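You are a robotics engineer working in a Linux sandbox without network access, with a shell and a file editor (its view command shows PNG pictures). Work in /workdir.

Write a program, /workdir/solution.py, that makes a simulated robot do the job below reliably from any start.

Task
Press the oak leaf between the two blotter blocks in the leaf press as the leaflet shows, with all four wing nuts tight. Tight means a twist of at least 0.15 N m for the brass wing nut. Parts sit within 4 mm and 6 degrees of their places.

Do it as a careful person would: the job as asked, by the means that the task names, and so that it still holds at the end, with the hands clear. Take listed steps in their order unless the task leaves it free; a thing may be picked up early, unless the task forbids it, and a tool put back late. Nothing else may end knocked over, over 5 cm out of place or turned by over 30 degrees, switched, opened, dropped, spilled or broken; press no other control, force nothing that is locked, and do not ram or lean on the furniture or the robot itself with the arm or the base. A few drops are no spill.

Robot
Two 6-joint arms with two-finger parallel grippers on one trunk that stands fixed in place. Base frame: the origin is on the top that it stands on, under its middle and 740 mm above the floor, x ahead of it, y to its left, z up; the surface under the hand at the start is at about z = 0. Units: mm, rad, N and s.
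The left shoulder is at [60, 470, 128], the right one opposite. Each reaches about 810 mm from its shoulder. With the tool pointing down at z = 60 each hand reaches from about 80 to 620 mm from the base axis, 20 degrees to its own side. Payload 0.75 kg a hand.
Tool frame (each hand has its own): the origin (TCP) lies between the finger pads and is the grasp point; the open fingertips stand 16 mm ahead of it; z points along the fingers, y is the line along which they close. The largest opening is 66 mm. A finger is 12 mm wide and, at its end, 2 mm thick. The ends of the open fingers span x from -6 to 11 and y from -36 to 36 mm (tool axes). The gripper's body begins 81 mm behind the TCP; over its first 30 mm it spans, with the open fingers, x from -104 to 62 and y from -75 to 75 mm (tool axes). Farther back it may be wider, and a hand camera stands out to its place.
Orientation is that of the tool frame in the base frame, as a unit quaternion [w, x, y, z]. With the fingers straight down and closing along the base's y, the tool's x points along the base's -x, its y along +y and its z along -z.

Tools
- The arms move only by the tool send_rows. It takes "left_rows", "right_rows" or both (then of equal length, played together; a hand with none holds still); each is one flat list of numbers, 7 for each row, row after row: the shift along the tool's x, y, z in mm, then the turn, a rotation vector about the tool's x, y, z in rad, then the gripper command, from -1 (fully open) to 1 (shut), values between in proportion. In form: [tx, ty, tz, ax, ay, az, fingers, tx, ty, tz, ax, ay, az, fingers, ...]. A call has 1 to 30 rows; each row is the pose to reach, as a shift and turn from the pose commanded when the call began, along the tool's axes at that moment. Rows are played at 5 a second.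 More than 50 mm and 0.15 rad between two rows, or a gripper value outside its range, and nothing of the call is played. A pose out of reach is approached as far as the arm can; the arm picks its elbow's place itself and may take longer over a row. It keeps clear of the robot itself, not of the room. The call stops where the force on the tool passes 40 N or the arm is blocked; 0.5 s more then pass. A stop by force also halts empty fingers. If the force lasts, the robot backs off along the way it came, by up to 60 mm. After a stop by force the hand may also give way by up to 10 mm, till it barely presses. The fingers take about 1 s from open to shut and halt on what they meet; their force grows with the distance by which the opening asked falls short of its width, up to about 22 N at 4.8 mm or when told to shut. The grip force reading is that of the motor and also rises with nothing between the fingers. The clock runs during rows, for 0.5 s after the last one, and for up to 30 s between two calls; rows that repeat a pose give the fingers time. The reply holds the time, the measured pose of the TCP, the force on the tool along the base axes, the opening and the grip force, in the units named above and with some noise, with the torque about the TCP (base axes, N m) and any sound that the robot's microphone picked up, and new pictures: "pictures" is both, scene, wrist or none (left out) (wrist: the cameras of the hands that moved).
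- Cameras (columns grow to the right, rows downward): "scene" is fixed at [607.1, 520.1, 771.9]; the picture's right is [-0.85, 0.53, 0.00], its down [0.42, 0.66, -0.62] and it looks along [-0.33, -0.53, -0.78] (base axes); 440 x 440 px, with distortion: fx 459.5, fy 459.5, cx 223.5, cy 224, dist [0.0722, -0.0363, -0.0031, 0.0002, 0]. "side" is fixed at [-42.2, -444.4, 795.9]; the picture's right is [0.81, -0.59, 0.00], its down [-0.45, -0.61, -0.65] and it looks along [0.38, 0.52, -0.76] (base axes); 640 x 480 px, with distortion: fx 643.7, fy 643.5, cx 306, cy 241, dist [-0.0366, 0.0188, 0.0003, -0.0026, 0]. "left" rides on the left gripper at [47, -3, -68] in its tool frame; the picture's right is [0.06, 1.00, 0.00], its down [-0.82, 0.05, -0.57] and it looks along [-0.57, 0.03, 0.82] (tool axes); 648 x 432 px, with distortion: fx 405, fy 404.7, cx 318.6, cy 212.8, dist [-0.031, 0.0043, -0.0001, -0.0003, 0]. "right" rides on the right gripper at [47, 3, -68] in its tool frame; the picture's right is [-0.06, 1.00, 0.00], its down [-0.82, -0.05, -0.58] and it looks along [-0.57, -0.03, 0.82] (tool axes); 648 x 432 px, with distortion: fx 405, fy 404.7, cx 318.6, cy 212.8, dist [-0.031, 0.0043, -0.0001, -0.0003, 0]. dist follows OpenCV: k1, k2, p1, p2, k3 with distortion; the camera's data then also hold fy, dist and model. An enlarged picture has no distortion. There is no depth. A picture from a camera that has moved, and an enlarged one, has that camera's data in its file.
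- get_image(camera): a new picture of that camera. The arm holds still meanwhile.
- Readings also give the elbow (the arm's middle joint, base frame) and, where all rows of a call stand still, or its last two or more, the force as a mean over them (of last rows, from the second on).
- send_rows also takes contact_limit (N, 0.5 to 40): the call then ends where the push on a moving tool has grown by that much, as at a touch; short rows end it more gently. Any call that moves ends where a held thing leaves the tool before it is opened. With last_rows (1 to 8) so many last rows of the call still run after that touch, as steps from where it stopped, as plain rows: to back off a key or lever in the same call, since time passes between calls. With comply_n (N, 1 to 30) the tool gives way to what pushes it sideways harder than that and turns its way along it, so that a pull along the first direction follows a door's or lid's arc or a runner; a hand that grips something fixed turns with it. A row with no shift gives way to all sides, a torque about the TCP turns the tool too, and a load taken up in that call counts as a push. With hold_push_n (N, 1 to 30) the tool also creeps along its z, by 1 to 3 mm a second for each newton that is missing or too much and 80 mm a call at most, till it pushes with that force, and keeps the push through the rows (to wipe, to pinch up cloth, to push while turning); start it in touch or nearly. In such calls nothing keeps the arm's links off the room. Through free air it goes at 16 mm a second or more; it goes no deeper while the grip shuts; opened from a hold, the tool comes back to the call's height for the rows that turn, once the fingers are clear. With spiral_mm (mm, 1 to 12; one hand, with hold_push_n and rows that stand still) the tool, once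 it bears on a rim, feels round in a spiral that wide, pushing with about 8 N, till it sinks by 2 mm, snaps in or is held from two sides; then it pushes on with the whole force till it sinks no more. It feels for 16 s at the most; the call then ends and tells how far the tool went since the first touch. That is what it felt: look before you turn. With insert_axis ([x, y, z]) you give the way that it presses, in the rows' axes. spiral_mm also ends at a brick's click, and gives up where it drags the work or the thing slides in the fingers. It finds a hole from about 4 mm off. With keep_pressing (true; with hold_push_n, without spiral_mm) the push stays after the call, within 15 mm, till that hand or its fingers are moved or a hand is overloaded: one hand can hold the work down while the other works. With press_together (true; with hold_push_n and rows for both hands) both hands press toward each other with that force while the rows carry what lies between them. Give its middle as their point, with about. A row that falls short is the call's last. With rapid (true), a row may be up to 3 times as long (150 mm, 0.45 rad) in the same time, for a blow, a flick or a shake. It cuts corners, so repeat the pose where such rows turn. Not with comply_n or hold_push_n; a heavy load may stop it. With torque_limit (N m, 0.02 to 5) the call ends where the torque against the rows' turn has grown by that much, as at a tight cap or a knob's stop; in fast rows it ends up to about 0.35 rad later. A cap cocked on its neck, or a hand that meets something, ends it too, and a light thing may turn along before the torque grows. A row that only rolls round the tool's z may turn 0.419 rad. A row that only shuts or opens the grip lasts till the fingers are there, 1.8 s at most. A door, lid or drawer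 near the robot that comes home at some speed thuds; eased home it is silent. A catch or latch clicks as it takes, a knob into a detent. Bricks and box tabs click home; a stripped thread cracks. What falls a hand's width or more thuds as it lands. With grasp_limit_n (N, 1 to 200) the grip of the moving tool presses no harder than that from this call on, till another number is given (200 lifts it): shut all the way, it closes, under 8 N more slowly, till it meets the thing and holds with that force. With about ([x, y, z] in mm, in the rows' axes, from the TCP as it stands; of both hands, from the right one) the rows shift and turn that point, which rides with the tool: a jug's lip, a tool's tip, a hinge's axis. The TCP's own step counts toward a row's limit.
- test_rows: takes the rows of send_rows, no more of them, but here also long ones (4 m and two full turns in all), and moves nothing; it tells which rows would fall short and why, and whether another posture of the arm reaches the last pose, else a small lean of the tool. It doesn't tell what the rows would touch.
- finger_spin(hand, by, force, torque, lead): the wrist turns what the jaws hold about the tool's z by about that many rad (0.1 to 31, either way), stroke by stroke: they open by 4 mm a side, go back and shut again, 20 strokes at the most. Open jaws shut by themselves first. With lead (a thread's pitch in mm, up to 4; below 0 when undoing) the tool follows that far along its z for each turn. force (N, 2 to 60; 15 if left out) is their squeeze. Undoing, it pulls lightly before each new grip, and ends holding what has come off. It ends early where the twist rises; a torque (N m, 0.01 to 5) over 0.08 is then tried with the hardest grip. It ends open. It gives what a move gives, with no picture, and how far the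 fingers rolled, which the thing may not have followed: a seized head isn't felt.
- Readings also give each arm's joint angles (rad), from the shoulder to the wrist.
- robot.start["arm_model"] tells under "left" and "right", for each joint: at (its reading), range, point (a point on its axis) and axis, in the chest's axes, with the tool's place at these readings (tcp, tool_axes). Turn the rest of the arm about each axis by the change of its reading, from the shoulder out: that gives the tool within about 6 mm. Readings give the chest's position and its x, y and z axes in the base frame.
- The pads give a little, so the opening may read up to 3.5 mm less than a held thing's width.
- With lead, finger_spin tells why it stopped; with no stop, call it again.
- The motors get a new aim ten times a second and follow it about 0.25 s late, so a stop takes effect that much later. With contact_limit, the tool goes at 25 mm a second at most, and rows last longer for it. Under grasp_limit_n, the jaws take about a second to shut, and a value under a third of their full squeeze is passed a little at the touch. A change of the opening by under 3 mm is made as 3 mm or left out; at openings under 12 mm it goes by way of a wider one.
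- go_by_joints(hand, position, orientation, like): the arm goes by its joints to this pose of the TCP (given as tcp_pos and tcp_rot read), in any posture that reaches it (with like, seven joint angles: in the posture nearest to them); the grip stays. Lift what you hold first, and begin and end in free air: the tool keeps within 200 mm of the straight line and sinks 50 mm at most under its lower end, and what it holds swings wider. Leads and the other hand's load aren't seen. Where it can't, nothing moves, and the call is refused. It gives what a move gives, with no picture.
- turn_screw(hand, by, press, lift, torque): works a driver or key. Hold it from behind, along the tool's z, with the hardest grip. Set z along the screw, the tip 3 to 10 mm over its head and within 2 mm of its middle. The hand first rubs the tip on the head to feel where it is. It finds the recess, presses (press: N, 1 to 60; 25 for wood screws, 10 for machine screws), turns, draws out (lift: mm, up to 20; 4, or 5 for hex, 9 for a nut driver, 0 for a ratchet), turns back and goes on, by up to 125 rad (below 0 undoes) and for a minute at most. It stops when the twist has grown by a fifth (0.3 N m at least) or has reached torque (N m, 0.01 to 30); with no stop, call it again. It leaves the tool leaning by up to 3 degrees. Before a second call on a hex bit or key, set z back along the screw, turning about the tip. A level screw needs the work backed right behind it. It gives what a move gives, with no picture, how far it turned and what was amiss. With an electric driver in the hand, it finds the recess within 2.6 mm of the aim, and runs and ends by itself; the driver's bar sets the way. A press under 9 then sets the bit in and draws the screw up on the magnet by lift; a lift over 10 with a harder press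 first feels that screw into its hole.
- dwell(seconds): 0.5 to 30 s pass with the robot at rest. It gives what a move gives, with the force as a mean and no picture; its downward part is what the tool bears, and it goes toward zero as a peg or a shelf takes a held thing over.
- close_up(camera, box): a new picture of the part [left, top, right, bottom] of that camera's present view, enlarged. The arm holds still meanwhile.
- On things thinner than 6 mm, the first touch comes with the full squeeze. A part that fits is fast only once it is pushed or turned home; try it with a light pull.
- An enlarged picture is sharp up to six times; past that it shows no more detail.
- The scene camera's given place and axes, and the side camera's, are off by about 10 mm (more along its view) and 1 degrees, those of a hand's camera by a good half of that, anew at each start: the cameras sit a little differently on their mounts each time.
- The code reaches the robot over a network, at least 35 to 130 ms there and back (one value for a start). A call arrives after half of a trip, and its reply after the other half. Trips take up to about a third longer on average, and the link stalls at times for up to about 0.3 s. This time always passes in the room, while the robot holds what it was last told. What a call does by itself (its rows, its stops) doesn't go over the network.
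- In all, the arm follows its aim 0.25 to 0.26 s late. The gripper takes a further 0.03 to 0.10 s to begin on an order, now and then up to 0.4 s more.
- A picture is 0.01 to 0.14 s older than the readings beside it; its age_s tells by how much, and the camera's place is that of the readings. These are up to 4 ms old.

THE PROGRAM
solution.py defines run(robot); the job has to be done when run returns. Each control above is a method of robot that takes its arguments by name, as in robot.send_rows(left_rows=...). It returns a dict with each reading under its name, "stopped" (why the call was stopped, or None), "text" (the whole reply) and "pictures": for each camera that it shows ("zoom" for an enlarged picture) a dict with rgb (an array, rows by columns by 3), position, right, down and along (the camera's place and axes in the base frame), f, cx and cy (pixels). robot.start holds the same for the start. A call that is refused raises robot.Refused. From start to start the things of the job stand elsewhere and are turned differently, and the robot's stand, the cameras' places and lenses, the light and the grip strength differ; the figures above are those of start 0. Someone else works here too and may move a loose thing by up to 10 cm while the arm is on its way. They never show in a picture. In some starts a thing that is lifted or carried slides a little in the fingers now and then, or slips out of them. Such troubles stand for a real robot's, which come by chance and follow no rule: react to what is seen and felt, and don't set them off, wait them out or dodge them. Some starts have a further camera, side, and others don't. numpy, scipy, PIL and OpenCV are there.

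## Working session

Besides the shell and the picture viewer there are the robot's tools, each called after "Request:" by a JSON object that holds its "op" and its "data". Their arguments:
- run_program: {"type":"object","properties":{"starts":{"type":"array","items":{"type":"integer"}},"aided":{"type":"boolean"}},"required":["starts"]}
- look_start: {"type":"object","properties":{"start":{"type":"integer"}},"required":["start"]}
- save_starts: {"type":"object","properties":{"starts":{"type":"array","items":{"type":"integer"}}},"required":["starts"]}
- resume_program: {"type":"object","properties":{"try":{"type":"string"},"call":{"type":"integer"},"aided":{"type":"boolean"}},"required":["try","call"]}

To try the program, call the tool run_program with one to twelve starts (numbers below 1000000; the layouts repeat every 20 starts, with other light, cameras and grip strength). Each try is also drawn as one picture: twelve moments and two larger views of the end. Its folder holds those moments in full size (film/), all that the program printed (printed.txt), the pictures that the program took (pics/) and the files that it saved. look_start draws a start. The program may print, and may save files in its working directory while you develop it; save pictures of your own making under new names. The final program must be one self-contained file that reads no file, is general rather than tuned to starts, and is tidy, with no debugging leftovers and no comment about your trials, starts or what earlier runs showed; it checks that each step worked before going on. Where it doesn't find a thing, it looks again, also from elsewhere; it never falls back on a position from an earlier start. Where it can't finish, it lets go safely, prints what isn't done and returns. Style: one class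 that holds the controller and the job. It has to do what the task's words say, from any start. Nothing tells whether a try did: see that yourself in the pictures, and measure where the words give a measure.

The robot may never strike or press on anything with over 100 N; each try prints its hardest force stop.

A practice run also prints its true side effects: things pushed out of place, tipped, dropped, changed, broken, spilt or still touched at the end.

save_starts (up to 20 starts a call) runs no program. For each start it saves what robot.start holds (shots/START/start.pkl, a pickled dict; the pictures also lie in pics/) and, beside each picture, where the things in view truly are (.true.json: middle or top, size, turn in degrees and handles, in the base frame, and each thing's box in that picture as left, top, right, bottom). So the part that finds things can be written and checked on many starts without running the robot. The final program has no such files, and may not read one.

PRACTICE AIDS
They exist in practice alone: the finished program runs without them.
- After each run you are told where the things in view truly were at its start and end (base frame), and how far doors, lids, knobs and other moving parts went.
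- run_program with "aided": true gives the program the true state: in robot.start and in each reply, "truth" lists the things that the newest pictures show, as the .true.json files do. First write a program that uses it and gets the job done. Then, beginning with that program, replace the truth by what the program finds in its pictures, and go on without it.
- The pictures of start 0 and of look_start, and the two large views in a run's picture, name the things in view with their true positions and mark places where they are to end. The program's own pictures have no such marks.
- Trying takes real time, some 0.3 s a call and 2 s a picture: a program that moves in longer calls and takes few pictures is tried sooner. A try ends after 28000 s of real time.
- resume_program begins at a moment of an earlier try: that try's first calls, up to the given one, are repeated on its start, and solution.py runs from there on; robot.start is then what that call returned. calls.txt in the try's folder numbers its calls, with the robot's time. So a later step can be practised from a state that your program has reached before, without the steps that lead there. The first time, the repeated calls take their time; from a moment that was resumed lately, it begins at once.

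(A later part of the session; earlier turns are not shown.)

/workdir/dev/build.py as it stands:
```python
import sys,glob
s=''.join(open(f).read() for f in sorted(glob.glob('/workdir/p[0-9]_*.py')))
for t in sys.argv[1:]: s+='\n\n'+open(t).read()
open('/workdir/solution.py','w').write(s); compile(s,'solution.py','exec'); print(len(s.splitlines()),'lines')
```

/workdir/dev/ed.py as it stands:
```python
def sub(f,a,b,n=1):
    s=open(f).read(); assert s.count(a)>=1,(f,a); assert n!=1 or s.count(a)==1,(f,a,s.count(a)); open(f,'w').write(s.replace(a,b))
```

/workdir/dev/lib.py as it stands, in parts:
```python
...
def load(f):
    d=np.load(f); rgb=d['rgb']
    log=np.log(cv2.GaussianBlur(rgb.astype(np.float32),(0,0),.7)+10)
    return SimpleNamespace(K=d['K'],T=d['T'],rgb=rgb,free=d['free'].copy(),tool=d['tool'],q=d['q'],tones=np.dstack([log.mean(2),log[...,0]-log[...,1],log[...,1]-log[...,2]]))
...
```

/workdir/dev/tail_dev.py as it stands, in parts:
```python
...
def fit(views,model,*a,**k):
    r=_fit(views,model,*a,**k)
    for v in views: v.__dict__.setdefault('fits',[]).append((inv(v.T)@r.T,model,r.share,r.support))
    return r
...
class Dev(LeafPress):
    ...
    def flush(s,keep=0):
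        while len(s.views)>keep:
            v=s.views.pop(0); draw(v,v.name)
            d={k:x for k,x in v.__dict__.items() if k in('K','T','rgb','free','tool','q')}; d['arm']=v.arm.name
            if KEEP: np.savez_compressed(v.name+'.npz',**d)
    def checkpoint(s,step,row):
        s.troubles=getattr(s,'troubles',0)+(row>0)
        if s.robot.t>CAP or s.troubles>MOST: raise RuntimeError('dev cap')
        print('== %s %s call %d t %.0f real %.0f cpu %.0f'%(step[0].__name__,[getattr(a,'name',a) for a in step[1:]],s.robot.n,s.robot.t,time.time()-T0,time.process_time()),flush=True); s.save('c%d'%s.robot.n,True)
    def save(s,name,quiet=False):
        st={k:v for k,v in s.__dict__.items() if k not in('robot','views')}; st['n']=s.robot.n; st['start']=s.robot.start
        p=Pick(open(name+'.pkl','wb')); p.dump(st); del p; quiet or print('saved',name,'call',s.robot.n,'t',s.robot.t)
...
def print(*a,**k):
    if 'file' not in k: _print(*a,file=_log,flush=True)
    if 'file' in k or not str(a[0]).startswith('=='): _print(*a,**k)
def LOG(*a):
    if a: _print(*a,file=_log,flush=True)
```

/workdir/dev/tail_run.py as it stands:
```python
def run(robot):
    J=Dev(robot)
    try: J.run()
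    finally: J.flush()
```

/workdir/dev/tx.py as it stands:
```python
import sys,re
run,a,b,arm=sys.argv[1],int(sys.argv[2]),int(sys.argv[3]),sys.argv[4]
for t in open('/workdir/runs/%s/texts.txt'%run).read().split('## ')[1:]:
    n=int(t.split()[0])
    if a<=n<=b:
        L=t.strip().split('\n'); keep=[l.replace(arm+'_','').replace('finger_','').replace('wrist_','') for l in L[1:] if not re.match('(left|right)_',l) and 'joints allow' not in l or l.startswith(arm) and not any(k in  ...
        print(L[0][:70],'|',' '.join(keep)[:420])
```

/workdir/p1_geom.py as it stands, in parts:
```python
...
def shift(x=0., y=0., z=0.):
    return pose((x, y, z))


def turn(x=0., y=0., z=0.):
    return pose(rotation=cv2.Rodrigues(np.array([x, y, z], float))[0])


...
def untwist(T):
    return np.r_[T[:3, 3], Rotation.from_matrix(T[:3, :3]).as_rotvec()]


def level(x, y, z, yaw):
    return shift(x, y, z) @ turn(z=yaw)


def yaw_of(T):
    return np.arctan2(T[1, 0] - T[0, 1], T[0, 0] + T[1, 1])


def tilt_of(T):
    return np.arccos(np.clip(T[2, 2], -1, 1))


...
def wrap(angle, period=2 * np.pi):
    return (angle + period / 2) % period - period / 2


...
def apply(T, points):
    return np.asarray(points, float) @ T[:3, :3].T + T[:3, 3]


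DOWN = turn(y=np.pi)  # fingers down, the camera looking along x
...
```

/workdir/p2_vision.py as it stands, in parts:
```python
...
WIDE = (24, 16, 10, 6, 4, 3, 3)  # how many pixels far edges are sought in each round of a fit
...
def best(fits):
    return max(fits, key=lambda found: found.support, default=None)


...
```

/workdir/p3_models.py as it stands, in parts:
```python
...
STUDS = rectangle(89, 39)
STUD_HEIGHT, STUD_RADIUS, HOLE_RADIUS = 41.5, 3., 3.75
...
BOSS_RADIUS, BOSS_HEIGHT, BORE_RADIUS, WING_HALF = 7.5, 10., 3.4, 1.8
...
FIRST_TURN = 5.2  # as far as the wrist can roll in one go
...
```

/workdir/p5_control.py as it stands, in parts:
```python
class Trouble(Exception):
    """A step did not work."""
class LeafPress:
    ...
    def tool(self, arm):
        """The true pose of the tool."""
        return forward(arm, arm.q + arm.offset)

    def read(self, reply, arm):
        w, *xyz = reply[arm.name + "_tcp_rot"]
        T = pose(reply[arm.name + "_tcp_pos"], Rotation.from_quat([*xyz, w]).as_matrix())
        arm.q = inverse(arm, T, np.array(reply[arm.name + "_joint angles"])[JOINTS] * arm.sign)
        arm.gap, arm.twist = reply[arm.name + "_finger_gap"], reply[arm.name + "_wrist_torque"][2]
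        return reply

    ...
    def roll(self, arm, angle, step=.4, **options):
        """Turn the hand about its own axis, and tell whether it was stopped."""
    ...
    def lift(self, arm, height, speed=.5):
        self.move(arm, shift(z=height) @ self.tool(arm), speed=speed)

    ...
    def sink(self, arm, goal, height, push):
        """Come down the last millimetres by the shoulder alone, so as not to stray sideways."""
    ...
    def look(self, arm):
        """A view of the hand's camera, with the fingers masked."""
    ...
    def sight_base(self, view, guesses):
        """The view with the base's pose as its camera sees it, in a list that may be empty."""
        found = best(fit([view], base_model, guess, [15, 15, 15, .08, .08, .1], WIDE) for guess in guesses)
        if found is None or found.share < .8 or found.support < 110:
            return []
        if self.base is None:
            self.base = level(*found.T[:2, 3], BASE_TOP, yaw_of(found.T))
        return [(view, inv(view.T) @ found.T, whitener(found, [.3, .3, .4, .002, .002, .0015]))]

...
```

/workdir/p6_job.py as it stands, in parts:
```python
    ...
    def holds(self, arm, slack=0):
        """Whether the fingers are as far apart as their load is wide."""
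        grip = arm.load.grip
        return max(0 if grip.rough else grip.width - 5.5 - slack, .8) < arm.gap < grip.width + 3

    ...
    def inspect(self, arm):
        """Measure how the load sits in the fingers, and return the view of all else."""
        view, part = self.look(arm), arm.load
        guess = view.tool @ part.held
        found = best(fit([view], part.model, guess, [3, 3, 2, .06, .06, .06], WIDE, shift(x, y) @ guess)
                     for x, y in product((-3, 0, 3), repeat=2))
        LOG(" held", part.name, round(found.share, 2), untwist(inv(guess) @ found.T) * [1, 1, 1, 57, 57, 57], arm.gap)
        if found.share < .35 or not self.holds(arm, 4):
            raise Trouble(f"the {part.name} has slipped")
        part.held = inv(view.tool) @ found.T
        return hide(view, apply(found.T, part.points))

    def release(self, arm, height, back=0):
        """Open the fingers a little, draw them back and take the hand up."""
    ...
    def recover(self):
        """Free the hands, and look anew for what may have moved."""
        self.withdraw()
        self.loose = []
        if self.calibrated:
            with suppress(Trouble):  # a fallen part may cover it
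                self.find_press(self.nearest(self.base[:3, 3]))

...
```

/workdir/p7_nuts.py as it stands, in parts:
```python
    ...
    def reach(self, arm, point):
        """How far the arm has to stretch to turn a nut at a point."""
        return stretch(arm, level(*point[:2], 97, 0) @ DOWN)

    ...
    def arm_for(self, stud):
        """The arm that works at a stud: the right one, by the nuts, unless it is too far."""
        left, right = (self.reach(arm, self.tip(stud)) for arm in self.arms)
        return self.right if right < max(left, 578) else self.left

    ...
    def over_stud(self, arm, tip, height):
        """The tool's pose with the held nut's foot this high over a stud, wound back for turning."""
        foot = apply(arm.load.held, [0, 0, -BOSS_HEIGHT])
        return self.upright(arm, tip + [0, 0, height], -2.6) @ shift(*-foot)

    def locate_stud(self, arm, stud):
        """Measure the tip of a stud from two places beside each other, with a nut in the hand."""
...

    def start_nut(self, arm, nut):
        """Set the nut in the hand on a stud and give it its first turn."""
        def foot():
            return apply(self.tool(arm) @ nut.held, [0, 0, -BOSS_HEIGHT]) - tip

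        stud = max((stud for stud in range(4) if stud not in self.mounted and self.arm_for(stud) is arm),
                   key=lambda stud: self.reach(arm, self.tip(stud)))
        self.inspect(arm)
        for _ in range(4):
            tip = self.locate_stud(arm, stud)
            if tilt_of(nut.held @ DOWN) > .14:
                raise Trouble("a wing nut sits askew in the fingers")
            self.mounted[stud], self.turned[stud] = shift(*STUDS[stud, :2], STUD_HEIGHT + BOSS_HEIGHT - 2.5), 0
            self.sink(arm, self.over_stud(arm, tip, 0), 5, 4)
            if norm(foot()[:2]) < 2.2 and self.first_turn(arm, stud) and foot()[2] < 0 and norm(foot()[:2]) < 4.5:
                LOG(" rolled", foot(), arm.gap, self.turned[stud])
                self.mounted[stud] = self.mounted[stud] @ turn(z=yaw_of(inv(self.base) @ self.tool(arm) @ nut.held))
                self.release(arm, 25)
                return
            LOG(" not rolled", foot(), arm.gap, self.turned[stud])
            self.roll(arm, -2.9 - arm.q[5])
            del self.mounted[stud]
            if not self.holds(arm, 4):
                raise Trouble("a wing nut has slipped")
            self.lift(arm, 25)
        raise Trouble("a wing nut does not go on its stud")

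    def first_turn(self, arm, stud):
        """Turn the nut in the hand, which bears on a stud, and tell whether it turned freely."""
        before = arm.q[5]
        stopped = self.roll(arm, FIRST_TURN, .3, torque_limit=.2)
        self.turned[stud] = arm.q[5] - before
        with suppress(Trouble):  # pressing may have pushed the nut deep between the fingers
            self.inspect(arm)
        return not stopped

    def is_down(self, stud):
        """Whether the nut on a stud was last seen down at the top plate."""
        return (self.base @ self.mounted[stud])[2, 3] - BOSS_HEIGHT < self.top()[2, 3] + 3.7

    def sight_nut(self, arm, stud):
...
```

View /tmp/m.png

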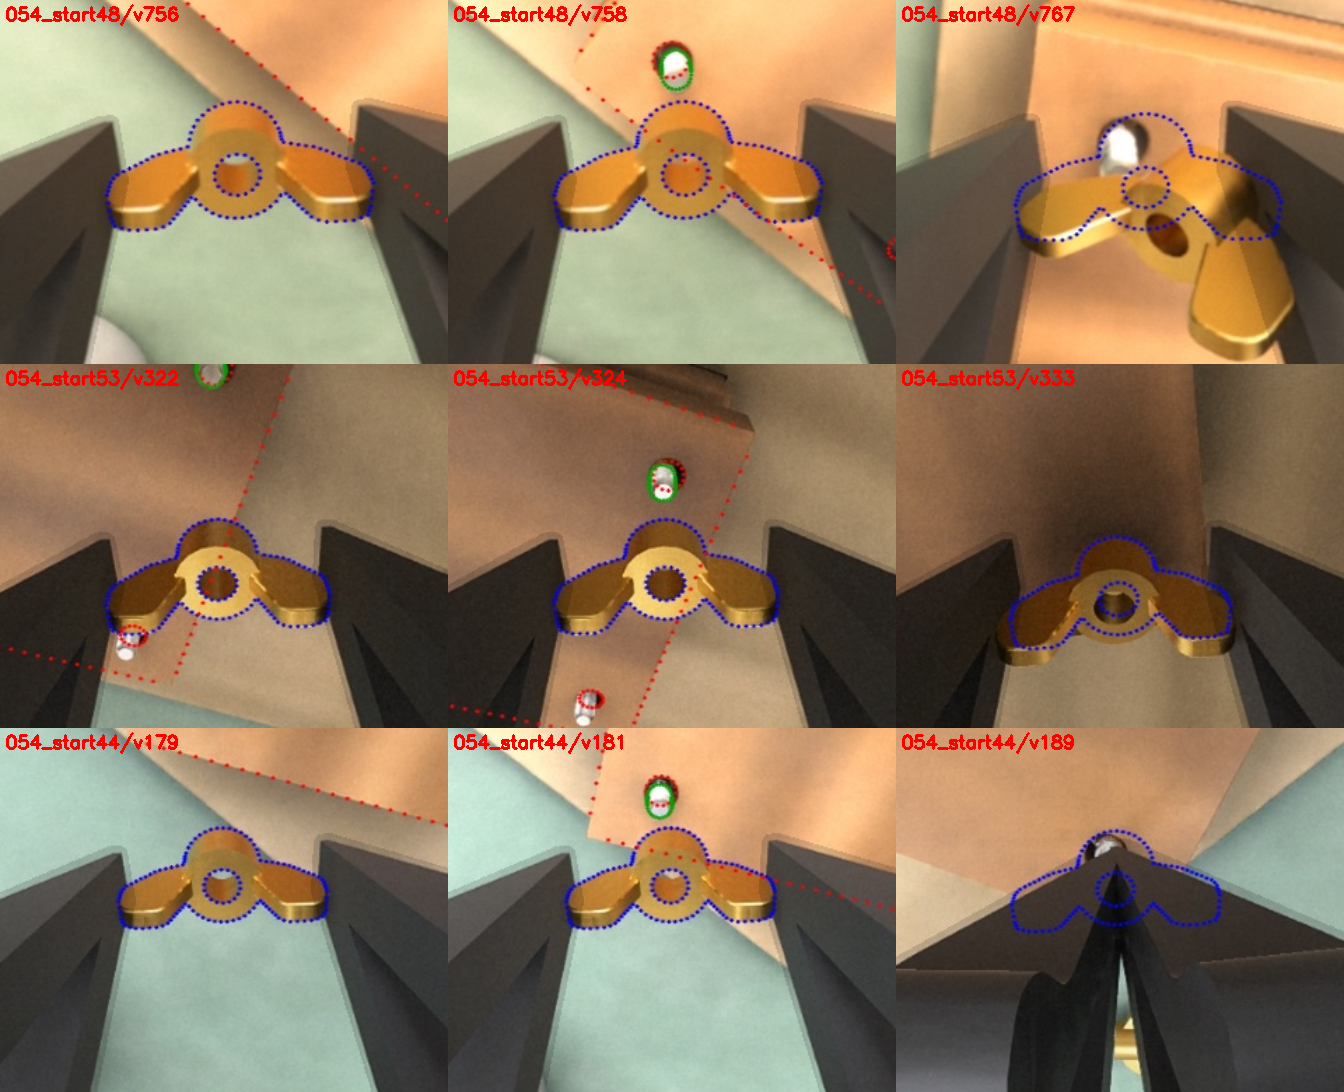

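```bash
cd /workdir && ls shots/0/pics; python3 -c "
import json;d=json.load(open('shots/0/pics/000_scene.true.json'));print(json.dumps(d)[:1500])"; grep -n -i "thread\|cocked\|cross" runs/054_start44/texts.txt | head -5; python3 dev/tx.py 054_start44 182 190 right | cut -c1-220
```

```text
000_left.json
000_left.png
000_left.true.json
000_right.json
000_right.png
000_right.true.json
000_scene.json
000_scene.png
000_scene.true.json
000_side.json
000_side.png
000_side.true.json
{"time_s": 0.0, "things": [{"name": "leaf press base", "centre": [333.0, 8.0, 40.0], "size": [210.0, 110.0, 62.0], "yaw": 13.0, "tilt": 0, "foot_top_z": [9.0, 72.0], "box": [143, 184, 255, 285]}, {"name": "blotter block", "centre": [268.0, 281.0, 26.0], "size": [148.0, 56.0, 9.0], "yaw": -91.0, "tilt": 0, "foot_top_z": [21.0, 30.0], "box": [272, 282, 350, 366]}, {"name": "blotter block", "centre": [448.0, 279.0, 26.0], "size": [148.0, 56.0, 9.0], "yaw": -91.0, "tilt": 0, "foot_top_z": [21.0, 30.0], "box": [186, 329, 262, 424]}, {"name": "orange oak leaf", "centre": [358.0, 285.0, 22.0], "size": [135.0, 52.0, 2.0], "yaw": -91.0, "tilt": 0, "foot_top_z": [21.0, 23.0], "box": [244, 318, 293, 384]}, {"name": "press top plate", "centre": [282.0, -194.0, 43.0], "size": [210.0, 110.0, 47.0], "yaw": -91.0, "tilt": 0, "foot_top_z": [19.0, 66.0], "box": [133, 128, 219, 205]}, {"name": "brass wing nut", "centre": [388.0, -155.0, 20.0], "size": [36.0, 14.0, 21.0], "yaw": -91.0, "tilt": 0, "foot_top_z": [9.0, 30.0], "box": [136, 186, 145, 200]}, {"name": "brass wing nut", "centre": [458.0, -156.0, 20.0], "size": [36.0, 14.0, 21.0], "yaw": -91.0, "tilt": 0, "foot_top_z": [9.0, 30.0], "box": [106, 199, 115, 213]}, {"name": "brass wing nut", "centre": [387.0, -235.0, 20.0], "size": [36.0, 14.0, 21.0], "yaw": -91.0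, "tilt": 0, "foot_top_z": [9.0, 30.0], "box": [122, 165, 131, 177]}, {"name": "brass wing nut", "centre": [457.0, -236.0, 20.0], "size": [36.0, 14.0, 21.0], "yaw": -91.0, "tilt": 0
182 send_rows {} [2]  | time: 324.7 tcp_pos: [191.0, 35.5, 115.1] force: [1.7, 3.5, 3.8] torque: [-0.3, 0.18, -0.05] gap: 35.4 force: 12.5
183 send_rows {} [3]  | time: 325.9 tcp_pos: [189.6, 35.4, 101.2] force: [-0.2, 2.3, 4.7] torque: [-0.31, -0.02, 0.02] gap: 35.4 force: 12.0
184 send_rows {} [1]  | time: 326.7 tcp_pos: [190.7, 35.2, 101.2] force: [-0.8, -4.1, -1.8] torque: [0.17, 0.11, 0.01] gap: 35.4 force: 12.6
185 send_rows {} [2]  | time: 327.6 tcp_pos: [190.7, 35.2, 101.3] force: [-0.5, -3.6, -1.6] torque: [0.18, 0.06, 0.0] gap: 35.4 force: 12.3
186 send_rows {} [10]  | time: 330.2 tcp_pos: [191.2, 36.1, 98.4] force: [-0.7, -5.1, 7.1] torque: [-0.28, 0.09, 0.01] gap: 35.4 force: 12.1
187 send_rows {'torque_limit': 0.2} [18]  | time: 332.8 tcp_pos: [189.2, 34.9, 91.6] force: [-1.6, -7.4, -2.7] torque: [0.24, -0.17, 0.0] gap: 0.0 force: 17.2 stopped in row 6 (right hand): the held thing left the tool; 
188 go_by_joints {'hand': 'right', 'position': [189.87727150269242, 37 | time: 333.5 tcp_pos: [189.2, 35.0, 91.7] force: [-0.9, -3.5, -1.8] torque: [0.14, -0.1, 0.03] gap: 0.0 force: 26.2
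189 get_image {'camera': 'right'} []  | taken
190 send_rows {} [5]  | time: 335.4 tcp_pos: [189.7, 35.7, 91.9] force: [1.6, 7.8, 1.4] torque: [-0.09, 0.0, 0.01] gap: 0.0 force: 25.5
```

```bash
cd /workdir && python3 - <<'E'
exec(open('dev/ed.py').read())
sub('p5_control.py','found.share < .8 or found.support < 110','found.share < .63 or found.support < 110')
sub('p6_job.py','''        found = best(fit([view], part.model, guess, [3, 3, 2, .06, .06, .06], WIDE, shift(x, y) @ guess)
                     for x, y in product((-3, 0, 3), repeat=2))
''','''        fits = []
        for deeper in (0, 4, 8):
            if not fits or best(fits).share < .65:
                guess = view.tool @ shift(z=-deeper) @ part.held
                fits += [fit([view], part.model, guess, [3, 3, 2, .06, .06, .06], WIDE, shift(x, y) @ guess)
                         for x, y in product((-3, 0, 3), repeat=2)]
        found, guess = best(fits), view.tool @ part.held
''')
sub('p6_job.py','''        guess = view.tool @ part.held
        fits = []''','''        fits = []''')
E
grep "^==" runs/054_start44/log.txt | sed -n 6,10p | cut -c1-80
cat > dev/tail_nut.py <<'E'
def truth(J,name,near):
    ts=[t for t in J.robot.last['truth']] if isinstance(J.robot.last['truth'],list) else J.robot.last['truth']['things']
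    ts=[t for t in ts if name in t['name']]
    return min(ts,key=lambda t:norm(np.array(t['centre'][:2])-near[:2])) if ts else None
def trial(J,arm,nut,stud,off,push):
    tip=J.locate_stud(arm,stud)
    if tilt_of(nut.held@DOWN)>.14: raise Trouble('askew')
    goal=shift(*off)@J.over_stud(arm,tip,0)
    J.sink(arm,goal,5,push); sunk=apply(J.tool(arm)@nut.held,[0,0,-BOSS_HEIGHT])-tip
    v=J.look(arm); n=truth(J,'nut',tip); b=truth(J,'base',tip); h0=nut.held
    with suppress(Trouble): J.inspect(arm)
    d0=untwist(inv(h0)@nut.held)
    if b: J.b=b
    studs=apply(level(*J.b['centre'],np.radians(J.b['yaw'])),STUDS); s=studs[norm(studs[:,:2]-tip[:2],axis=1).argmin()]
    free=J.first_turn(arm,stud); n2=truth(J,'nut',tip); foot=apply(J.tool(arm)@nut.held,[0,0,-BOSS_HEIGHT])-tip; d1=untwist(inv(h0)@nut.held)
    print('push %d off %.1f sunk %s true %s z%d t%d dh %.1f %.0f | free %d foot %s true %s z%d t%d dh %.1f %.0f gap %.0f'%(push,norm(off),sunk.round(1),(n['centre']-s)[:2].round(1),n['centre'][2],n['tilt'],d0[2],57*norm(d0[3:]),free,foot.round(1),(n2['centre']-s)[:2].round(1),n2['centre'][2],n2['tilt'],d1[2],57*norm(d1[3:]),arm.gap))
    J.roll(arm,-2.9-arm.q[5])
    if not J.holds(arm,4): raise Trouble('slipped')
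    J.lift(arm,25); J.inspect(arm)
    if arm.gap<34: raise Trouble('deep')
def series(J,plan):
    rng=np.random.default_rng(1); plan=list(plan)
    def start_nut(arm,nut):
        studs=[s for s in range(4) if s not in J.mounted and J.arm_for(s) is arm]; J.inspect(arm)
        while plan:
            r,push=plan.pop(0); a=rng.random()*6.3
            trial(J,arm,nut,studs[len(plan)%len(studs)],r*np.array([np.cos(a),np.sin(a),0]),push)
    J.start_nut=start_nut; bad=0
    while plan and bad<25:
        try: (J.add_nut if J.loose else J.find_nuts)()
        except Trouble as t:
            print('T',str(t)[:70]); bad+=1; J.recover()
E
cat > dev/tail_a.py <<'E'
def run(robot):
    J=Dev.load(robot,'054_start44/c163')
    try: series(J,[(r,p) for r in (0,1.5,2.5) for p in (4,1) for _ in range(5)])
    finally: J.flush()
E
python3 dev/build.py dev/tail_dev.py dev/tail_nut.py dev/tail_a.py; ls runs/054_start44/c1[0-9][0-9].pkl
```

```text
== add_part ['top plate'] call 122 t 226 real 263 cpu 41
== find_nuts [] call 163 t 292 real 332 cpu 45
== add_nut [] call 165 t 296 real 337 cpu 47
== find_nuts [] call 200 t 357 real 392 cpu 50
== add_nut [] call 204 t 367 real 400 cpu 52
1898 lines
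runs/054_start44/c122.pkl
runs/054_start44/c163.pkl
runs/054_start44/c165.pkl
```

Request:
{"op": "resume_program", "data": {"try": "054_start44", "call": 163, "aided": true}}

```text
start 44: the program ran to its end; ended at 1443 s after 806 calls; force stops 0; side effects: press nut is still touched; picture: runs/055_start44/film.png
truly, at the start (base frame, mm): leaf press base middle [297.0, 29.0, 40.0], turned 25.0 degrees; blotter block middle [210.0, 220.0, 26.0], turned -90.0 degrees; blotter block middle [390.0, 220.0, 26.0], turned -90.0 degrees; orange oak leaf middle [300.0, 225.0, 22.0], turned -90.0 degrees; press top plate middle [230.0, -255.0, 43.0], turned -90.0 degrees; brass wing nut middle [335.0, -215.0, 20.0], turned -90.0 degrees; brass wing nut middle [405.0, -215.0, 20.0], turned -90.0 degrees; brass wing nut middle [335.0, -295.0, 20.0], turned -90.0 degrees; brass wing nut middle [405.0, -295.0, 20.0], turned -90.0 degrees; press parts board middle [305.0, -15.0, 11.0], turned -90.0 degrees; leaf press leaflet middle [561.0, 5.0, 133.0], turned -89.0 degrees
truly, at the end (base frame, mm): leaf press base middle [283.0, 39.0, 40.0], turned 22.0 degrees; blotter block middle [283.0, 43.0, 44.0], turned 20.0 degrees; blotter block middle [279.0, 43.0, 33.0], turned 19.0 degrees; orange oak leaf middle [277.0, 40.0, 39.0], turned 18.0 degrees; press top plate middle [283.0, 39.0, 72.0], turned -159.0 degrees; brass wing nut middle [335.0, -215.0, 20.0], turned -88.0 degrees; brass wing nut middle [186.0, 43.0, 103.0], turned 151.0 degrees; brass wing nut middle [313.0, 90.0, 73.0], turned 127.0 degrees; brass wing nut middle [406.0, -294.0, 20.0], turned -90.0 degrees; press parts board middle [305.0, -14.0, 11.0], turned -90.0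 degrees; striped runner middle [341.0, 480.0, 15.0], its own corners [[341.0, 455.0, 1.0], [194.0, 528.0, 25.0], [211.0, 397.0, 1.0], [498.0, 448.0, 1.0]], 25% lying open; leaf press leaflet middle [561.0, 5.0, 133.0], turned -89.0 degrees
 1 | free 1 foot [-1.9  1.7 -3. ] true [-0.6  0.8] z79 t0 dh -0.2 2 gap 35
push 4 off 1.5 sunk [-0.  -1.3 -2.3] true [-1.8  0.6] z83 t15 dh 4.3 16 | free 1 foot [-3.3 -4.8 -3.1] true [-0.8 -2.4] z86 t40 dh 4.3 16 gap 27
T deep
push 4 off 1.5 sunk [-0.2  1.1 -1.6] true [-0.6 -0.2] z79 t0 dh -0.5 2 | free 1 foot [-2.5  0.6 -2.9] true [-0.6  0.8] z78 t0 dh 0.8 4 gap 35
push 1 off 1.5 sunk [-0.3  0.1 -0.6] true [0.2 0.6] z79 t0 dh -1.0 2 | free 1 foot [-1.9 -0.  -2.8] true [-0.8  0.6] z78 t0 dh -0.8 2 gap 35
push 1 off 1.5 sunk [1.5 1.9 0.2] true [0.4 2.8] z82 t0 dh 0.5 1 | free 1 foot [-0.3  1.4 -2.2] true [-1.6  8.8] z81 t14 dh 0.5 1 gap 35
push 1 off 1.5 sunk [-1.2  1.7  0.6] true [0.2 2.6] z82 t4 dh 0.1 0 | free 1 foot [-6.6 -1.3 -2.1] true [-4.8 -1.4] z79 t0 dh 0.7 6 gap 35
T deep
push 1 off 1.5 sunk [ 0.6  0.4 -0.7] true [-0.6 -0.2] z80 t6 dh -0.5 8 | free 1 foot [-2.   1.  -2.7] true [-0.6 -0.2] z79 t0 dh -0.9 4 gap 35
push 1 off 1.5 sunk [ 0.2  1.1 -1.3] true [0.2 0.6] z80 t5 dh 0.0 5 | free 1 foot [-2.9  1.8 -3. ] true [-0.8  1.6] z79 t0 dh 0.6 3 gap 35
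push 4 off 2.5 sunk [-0.9 -1.4 -1.2] true [-0.3 -0.3] z79 t0 dh -0.9 2 | free 1 foot [-1.3 -0.8 -3. ] true [-0.3 -0.3] z78 t0 dh 0.3 3 gap 35
push 4 off 2.5 sunk [-0.5  2.7 -0.1] true [0.2 2.9] z82 t2 dh 1.0 2 | free 0 foot [ 0.9  0.3 -5.6] true [-62.8  75.9] z6 t115 dh 1.0 2 gap 0
T slipped
push 4 off 2.5 sunk [-1.8  1.3 -2.2] true [-0.1  0.8] z79 t0 dh 1.2 4 | free 1 foot [-0.1  0.8 -2. ] true [-0.1  0.8] z78 t0 dh 4.9 2 gap 35
T deep
push 4 off 2.5 sunk [3.3 0.4 0. ] true [3.2 2.9] z82 t2 dh 0.7 3 | free 1 foot [0.4 1.9 0.6] true [1.2 5.9] z82 t10 dh 5.5 9 gap 35
push 4 off 2.5 sunk [ 1.1 -1.2 -2.9] true [ 0.7 -0.3] z79 t0 dh 0.4 5 | free 1 foot [-5.6 -1.3 -2.8] true [-4.3 -1.3] z79 t0 dh 4.9 3 gap 33
T deep
push 1 off 2.5 sunk [-0.  -1.4 -1.7] true [-0.8 -1.1] z79 t0 dh 0.1 1 | free 1 foot [-1.3 -1.2 -2.9] true [-0.8 -1.1] z78 t0 dh -0.1 1 gap 35
push 1 off 2.5 sunk [-2.8 -0.5  0.4] true [-2.3 -0.3] z82 t0 dh -0.1 0 | free 1 foot [-2.9  0.9 -2.3] true [-1.3  0.7] z79 t0 dh -0.9 1 gap 35
push 1 off 2.5 sunk [-0.4  2.   0.5] true [0.2 2.9] z82 t1 dh 0.5 1 | free 1 foot [-2.1  2.2 -2.2] true [-0.8  2.9] z79 t0 dh -0.2 1 gap 35
push 1 off 2.5 sunk [1.  1.  0.3] true [1.9 1.5] z82 t0 dh 0.3 1 | free 1 foot [-2.1  0.9 -2.5] true [-0.1  0.5] z79 t0 dh 0.5 2 gap 35
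push 1 off 2.5 sunk [ 0.7  0.1 -0.5] true [-0.9  0.2] z79 t0 dh -1.3 2 | free 1 foot [-1.6  0.6 -2.7] true [-0.9  1.2] z78 t0 dh -0.5 2 gap 35
```

```bash
cd /workdir; grep -E "^(push|T )" runs/055_start44/log.txt | head -17 | cut -c1-160
```

```text
push 4 off 0.0 sunk [-0.1 -0.3 -1.7] true [ 0.2 -0. ] z79 t0 dh -0.8 1 | free 1 foot [-1.9  0.1 -3.2] true [ 0.2 -0. ] z78 t0 dh 0.1 1 gap 35
push 4 off 0.0 sunk [ 0.2 -0.1 -1.4] true [0.1 0.3] z79 t0 dh -0.5 1 | free 1 foot [-1.6 -0.1 -2.6] true [0.1 0.3] z78 t0 dh 0.9 1 gap 35
push 4 off 0.0 sunk [-0.5 -0.  -2.2] true [-0.8 -0. ] z79 t0 dh -0.2 1 | free 1 foot [-1.5  0.3 -2.9] true [-0.8 -0. ] z79 t0 dh 0.2 1 gap 35
push 4 off 0.0 sunk [-0.2  0.5 -1.6] true [-0.9  0.3] z79 t0 dh -0.3 1 | free 1 foot [-1.6  0.4 -2.8] true [-0.9  0.3] z78 t0 dh 0.6 1 gap 35
push 4 off 0.0 sunk [-0.7 -1.7 -1.9] true [-0.8 -0. ] z79 t0 dh -0.5 1 | free 1 foot [-1.2 -0.7 -3.1] true [-0.8 -0. ] z78 t0 dh 0.8 2 gap 35
T deep
push 1 off 0.0 sunk [-0.   0.6 -0.9] true [0.1 0.3] z79 t0 dh -1.1 1 | free 1 foot [-2.1  0.8 -2.8] true [0.1 1.3] z78 t0 dh -0.6 1 gap 35
push 1 off 0.0 sunk [-0.2 -0.6 -2.3] true [-0.8 -0. ] z79 t0 dh 0.1 0 | free 1 foot [-1.3  0.3 -2.9] true [-0.8 -0. ] z79 t0 dh 0.0 1 gap 35
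push 1 off 0.0 sunk [-0.  -0.6 -2. ] true [ 0.2 -0.4] z79 t0 dh 0.3 1 | free 1 foot [-1.4 -0.  -2.9] true [ 0.2 -0.4] z78 t0 dh 0.3 1 gap 35
push 1 off 0.0 sunk [-0.3 -0.1 -2.2] true [ 0.4 -0.2] z79 t0 dh 0.1 1 | free 1 foot [-1.3  0.1 -3.1] true [ 0.4 -0.2] z79 t0 dh -0.1 1 gap 35
push 1 off 0.0 sunk [-0.5  1.2  0.9] true [0.2 1.6] z82 t1 dh 0.2 0 | free 1 foot [-2.5  0.7 -2.7] true [-0.8  1.6] z78 t0 dh -0.5 4 gap 35
push 4 off 1.5 sunk [-0.4 -1.6 -1.4] true [-0.6 -0.2] z79 t0 dh -1.1 1 | free 1 foot [-1.6 -0.9 -2.9] true [-0.6 -0.2] z78 t0 dh 0.0 1 gap 35
push 4 off 1.5 sunk [-0.5 -0.5 -1.4] true [-0.8 -0.4] z79 t0 dh -0.4 1 | free 1 foot [-1.8 -0.2 -2.6] true [-0.8  0.6] z78 t0 dh 0.4 1 gap 35
push 4 off 1.5 sunk [-0.7  1.7 -1.5] true [-0.6  0.8] z79 t0 dh -0.8 1 | free 1 foot [-1.9  1.7 -3. ] true [-0.6  0.8] z79 t0 dh -0.2 2 gap 35
push 4 off 1.5 sunk [-0.  -1.3 -2.3] true [-1.8  0.6] z83 t15 dh 4.3 16 | free 1 foot [-3.3 -4.8 -3.1] true [-0.8 -2.4] z86 t40 dh 4.3 16 gap 27
T deep
push 4 off 1.5 sunk [-0.2  1.1 -1.6] true [-0.6 -0.2] z79 t0 dh -0.5 2 | free 1 foot [-2.5  0.6 -2.9] true [-0.6  0.8] z78 t0 dh 0.8 4 gap 35
```

```bash
cd /workdir && python3 - <<'E'
exec(open('dev/ed.py').read())
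f='p7_nuts.py'
s=open(f).read()
a=s.index('    def start_nut(self'); b=s.index('    def is_down(self')
s=s[:a]+'''    def start_nut(self, arm, nut):
        """Set the nut in the hand on a stud and give it its first turn."""
        stud = max((stud for stud in range(4) if stud not in self.mounted and self.arm_for(stud) is arm),
                   key=lambda stud: self.reach(arm, self.tip(stud)))
        self.inspect(arm)
        for push in (2, 2.5, 3, 4):
            tip = self.locate_stud(arm, stud)
            if tilt_of(nut.held @ DOWN) > .14:
                raise Trouble("a wing nut sits askew in the fingers")
            self.mounted[stud], self.turned[stud] = shift(*STUDS[stud, :2], STUD_HEIGHT + BOSS_HEIGHT - 2.5), 0
            self.sink(arm, self.over_stud(arm, tip, 0), 5, push)
            if self.sits(arm, tip, 2.4, 3) and self.first_turn(arm, stud) and self.sits(arm, tip, 4.5, -.5):
                self.mounted[stud] = self.mounted[stud] @ turn(z=yaw_of(inv(self.base) @ self.tool(arm) @ nut.held))
                self.release(arm, 25)
                return
            LOG(" not rolled", arm.gap, self.turned[stud])
            self.roll(arm, -2.9 - arm.q[5])
            del self.mounted[stud]
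            if not self.holds(arm, 4):
                raise Trouble("a wing nut has slipped")
            self.lift(arm, 25)
        raise Trouble("a wing nut does not go on its stud")

    def sits(self, arm, tip, aside, above):
        """Whether the held nut shows upright, its foot no farther beside and above a stud's tip."""
        try:
            self.inspect(arm)
        except Trouble:
            return False
        foot = self.tool(arm) @ arm.load.held @ shift(z=-BOSS_HEIGHT)
        LOG(" sits", foot[:3, 3] - tip, "%.0f" % (57 * tilt_of(foot)))
        return norm(foot[:2, 3] - tip[:2]) < aside and foot[2, 3] < tip[2] + above and tilt_of(foot) < .17

    def first_turn(self, arm, stud):
        """Turn the nut in the hand, which bears on a stud, and tell whether it turned freely."""
        before = arm.q[5]
        stopped = self.roll(arm, FIRST_TURN, .3, torque_limit=.2)
        self.turned[stud] = arm.q[5] - before
        return not stopped

'''+s[b:]
open(f,'w').write(s)
sub('dev/tail_dev.py','''        print('== %s''','''        if 'truth' in s.robot.start: s.drift()
        print('== %s''')
sub('dev/tail_dev.py','''    def save(s''','''    def drift(s):
        t=s.robot.r.get_image(camera='scene')['truth']; t=t if isinstance(t,list) else t['things']; s.robot.n+=1
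        b=[x for x in t if 'base' in x['name']]
        if not b: return
        b=b[0]; B=level(*b['centre'],np.radians(b['yaw'])); out=[]
        for x in sorted(t,key=lambda x:x['centre'][2]):
            d=apply(inv(B),x['centre'])
            if norm(d[:2])<15 and 'base' not in x['name'] and 'board' not in x['name']: out.append('z%d(%.1f %.1f|%d)'%(x['centre'][2],*d[:2],wrap(x['yaw']-b['yaw'],180)))
        LOG('DRIFT',b['centre'][:2],b['yaw'],*out)
    def save(s''')
E
grep -n "share < .35" p6_job.py; python3 dev/build.py dev/tail_dev.py dev/tail_run.py
```

```text
43:        if found.share < .35 or not self.holds(arm, 4):
1878 lines
```

Request:
{"op": "run_program", "data": {"starts": [44,47,48,53], "aided": true}}

```text
start 44: the program ran to its end; ended at 2125 s after 1728 calls; force stops 0; side effects: none; picture: runs/056_start44/film.png
truly, at the start (base frame, mm): leaf press base middle [297.0, 29.0, 40.0], turned 25.0 degrees; blotter block middle [210.0, 220.0, 26.0], turned -90.0 degrees; blotter block middle [390.0, 220.0, 26.0], turned -90.0 degrees; orange oak leaf middle [300.0, 225.0, 22.0], turned -90.0 degrees; press top plate middle [230.0, -255.0, 43.0], turned -90.0 degrees; brass wing nut middle [335.0, -215.0, 20.0], turned -90.0 degrees; brass wing nut middle [405.0, -215.0, 20.0], turned -90.0 degrees; brass wing nut middle [335.0, -295.0, 20.0], turned -90.0 degrees; brass wing nut middle [405.0, -295.0, 20.0], turned -90.0 degrees; press parts board middle [305.0, -15.0, 11.0], turned -90.0 degrees; leaf press leaflet middle [561.0, 5.0, 133.0], turned -89.0 degrees
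truly, at the end (base frame, mm): leaf press base middle [297.0, 29.0, 40.0], turned 23.0 degrees; blotter block middle [297.0, 30.0, 33.0], turned 22.0 degrees; blotter block middle [297.0, 29.0, 44.0], turned 23.0 degrees; orange oak leaf middle [291.0, 26.0, 39.0], turned 23.0 degrees; press top plate middle [297.0, 31.0, 72.0], turned -158.0 degrees; brass wing nut middle [200.0, 31.0, 73.0], turned -174.0 degrees; brass wing nut middle [395.0, 27.0, 73.0], turned -47.0 degrees; brass wing nut middle [365.0, 99.0, 73.0], turned -48.0 degrees; brass wing nut middle [230.0, -41.0, 73.0], turned 84.0 degrees; striped runner middle [341.0, 480.0, 15.0], its own corners [[341.0, 455.0, 1.0], [194.0, 528.0, 25.0], [211.0, 397.0, 1.0], [498.0, 448.0, 1.0]], 25% lying open; press parts board middle [305.0, -15.0, 11.0], turned -90.0 degrees
Trying again: the hand was stopped at a wing nut
Trying again: the hand was stopped at a wing nut
The leaf is pressed.

start 47: the program ran to its end; ended at 1833 s after 1450 calls; force stops 0; side effects: none; picture: runs/056_start47/film.png
truly, at the start (base frame, mm): leaf press base middle [262.0, -49.0, 40.0], turned 174.0 degrees; blotter block middle [216.0, 228.0, 26.0], turned -92.0 degrees; blotter block middle [396.0, 223.0, 26.0], turned -92.0 degrees; orange oak leaf middle [306.0, 231.0, 22.0], turned -92.0 degrees; press top plate middle [221.0, -247.0, 43.0], turned -92.0 degrees; brass wing nut middle [313.0, -204.0, 16.0], turned -17.0 degrees; brass wing nut middle [398.0, -212.0, 20.0], turned -92.0 degrees; brass wing nut middle [325.0, -290.0, 20.0], turned -92.0 degrees; brass wing nut middle [392.0, -304.0, 16.0], turned 84.0 degrees; press parts board middle [304.0, -10.0, 11.0], turned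 -92.0 degrees; leaf press leaflet middle [571.0, -54.0, 133.0], turned -90.0 degrees
truly, at the end (base frame, mm): leaf press base middle [260.0, -47.0, 40.0], turned 173.0 degrees; blotter block middle [260.0, -48.0, 44.0], turned -7.0 degrees; blotter block middle [260.0, -47.0, 33.0], turned -7.0 degrees; orange oak leaf middle [265.0, -47.0, 39.0], turned 172.0 degrees; press top plate middle [260.0, -48.0, 72.0], turned 173.0 degrees; brass wing nut middle [354.0, -20.0, 73.0], turned -85.0 degrees; brass wing nut middle [344.0, -97.0, 73.0], turned 68.0 degrees; brass wing nut middle [167.0, -74.0, 73.0], turned 90.0 degrees; brass wing nut middle [177.0, 3.0, 73.0], turned -73.0 degrees; striped runner middle [341.0, 479.0, 15.0], its own corners [[341.0, 455.0, 1.0], [194.0, 528.0, 25.0], [211.0, 397.0, 1.0], [498.0, 447.0, 1.0]], 25% lying open; press parts board middle [304.0, -9.0, 11.0], turned -92.0 degrees; leaf press leaflet middle [571.0, -54.0, 133.0], turned -90.0 degrees
Trying again: the left arm was stopped: stopped in row 1 (left hand): the held thing left the tool; the commanded pose is now the measured one
Trying again: the upper blotter does not sit in its place
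The leaf is pressed.

start 48: the program ran to its end; ended at 2352 s after 1956 calls; force stops 0; side effects: none; picture: runs/056_start48/film.png
truly, at the start (base frame, mm): leaf press base middle [291.0, 26.0, 40.0], turned 1.0 degrees; blotter block middle [217.0, 320.0, 26.0], turned -92.0 degrees; blotter block middle [396.0, 313.0, 26.0], turned -92.0 degrees; orange oak leaf middle [307.0, 322.0, 22.0], turned -92.0 degrees; press top plate middle [218.0, -155.0, 43.0], turned -92.0 degrees; brass wing nut middle [325.0, -119.0, 20.0], turned -92.0 degrees; brass wing nut middle [394.0, -122.0, 20.0], turned -92.0 degrees; brass wing nut middle [321.0, -199.0, 20.0], turned -92.0 degrees; brass wing nut middle [400.0, -203.0, 16.0], turned -92.0 degrees; press parts board middle [302.0, 82.0, 11.0], turned -92.0 degrees; leaf press leaflet middle [575.0, 85.0, 133.0], turned -90.0 degrees
truly, at the end (base frame, mm): leaf press base middle [290.0, 22.0, 40.0], turned -1.0 degrees; blotter block middle [290.0, 22.0, 44.0], turned 0.0 degrees; blotter block middle [290.0, 20.0, 33.0], turned 0.0 degrees; orange oak leaf middle [284.0, 21.0, 39.0], turned -1.0 degrees; press top plate middle [290.0, 24.0, 72.0], turned 179.0 degrees; brass wing nut middle [202.0, 62.0, 73.0], turned 65.0 degrees; brass wing nut middle [379.0, -18.0, 73.0], turned 92.0 degrees; brass wing nut middle [201.0, -16.0, 73.0], turned -167.0 degrees; brass wing nut middle [380.0, 60.0, 73.0], turned 82.0 degrees; striped runner middle [341.0, 580.0, 15.0], its own corners [[341.0, 555.0, 1.0], [194.0, 628.0, 25.0], [211.0, 497.0, 1.0], [498.0, 548.0, 1.0]], 25% lying open; press parts board middle [302.0, 82.0, 11.0], turned -92.0 degrees; leaf press leaflet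 middle [575.0, 85.0, 133.0], turned -90.0 degrees
Trying again: the left arm was stopped: stopped in row 3 (left hand): the held thing left the tool; the commanded pose is now the measured one
Trying again: the wing nut has slipped
Trying again: the wing nut has slipped
The leaf is pressed.

start 53: the program ran to its end; ended at 1656 s after 1301 calls; force stops 0; side effects: none; picture: runs/056_start53/film.png
truly, at the start (base frame, mm): leaf press base middle [327.0, 60.0, 40.0], turned 93.0 degrees; blotter block middle [267.0, 263.0, 26.0], turned -91.0 degrees; blotter block middle [447.0, 261.0, 26.0], turned -91.0 degrees; orange oak leaf middle [357.0, 267.0, 22.0], turned -91.0 degrees; press top plate middle [281.0, -212.0, 43.0], turned -91.0 degrees; brass wing nut middle [387.0, -173.0, 20.0], turned -91.0 degrees; brass wing nut middle [457.0, -174.0, 20.0], turned -91.0 degrees; brass wing nut middle [393.0, -263.0, 16.0], turned 106.0 degrees; brass wing nut middle [456.0, -254.0, 20.0], turned -91.0 degrees; press parts board middle [359.0, 27.0, 11.0], turned -91.0 degrees; leaf press leaflet middle [619.0, -64.0, 133.0], turned -90.0 degrees
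truly, at the end (base frame, mm): leaf press base middle [324.0, 60.0, 40.0], turned 90.0 degrees; blotter block middle [324.0, 61.0, 33.0], turned -91.0 degrees; blotter block middle [324.0, 61.0, 44.0], turned -91.0 degrees; orange oak leaf middle [324.0, 65.0, 39.0], turned -90.0 degrees; press top plate middle [325.0, 60.0, 72.0], turned -90.0 degrees; brass wing nut middle [286.0, 149.0, 73.0], turned -22.0 degrees; brass wing nut middle [362.0, -29.0, 73.0], turned 73.0 degrees; brass wing nut middle [364.0, 149.0, 73.0], turned 157.0 degrees; brass wing nut middle [284.0, -29.0, 73.0], turned 102.0 degrees; striped runner middle [391.0, 530.0, 15.0], its own corners [[391.0, 505.0, 1.0], [244.0, 578.0, 25.0], [261.0, 447.0, 1.0], [548.0, 498.0, 1.0]], 25% lying open; press parts board middle [359.0, 27.0, 11.0], turned -91.0 degrees; leaf press leaflet middle [619.0, -64.0, 133.0], turned -90.0 degrees
The leaf is pressed.
```

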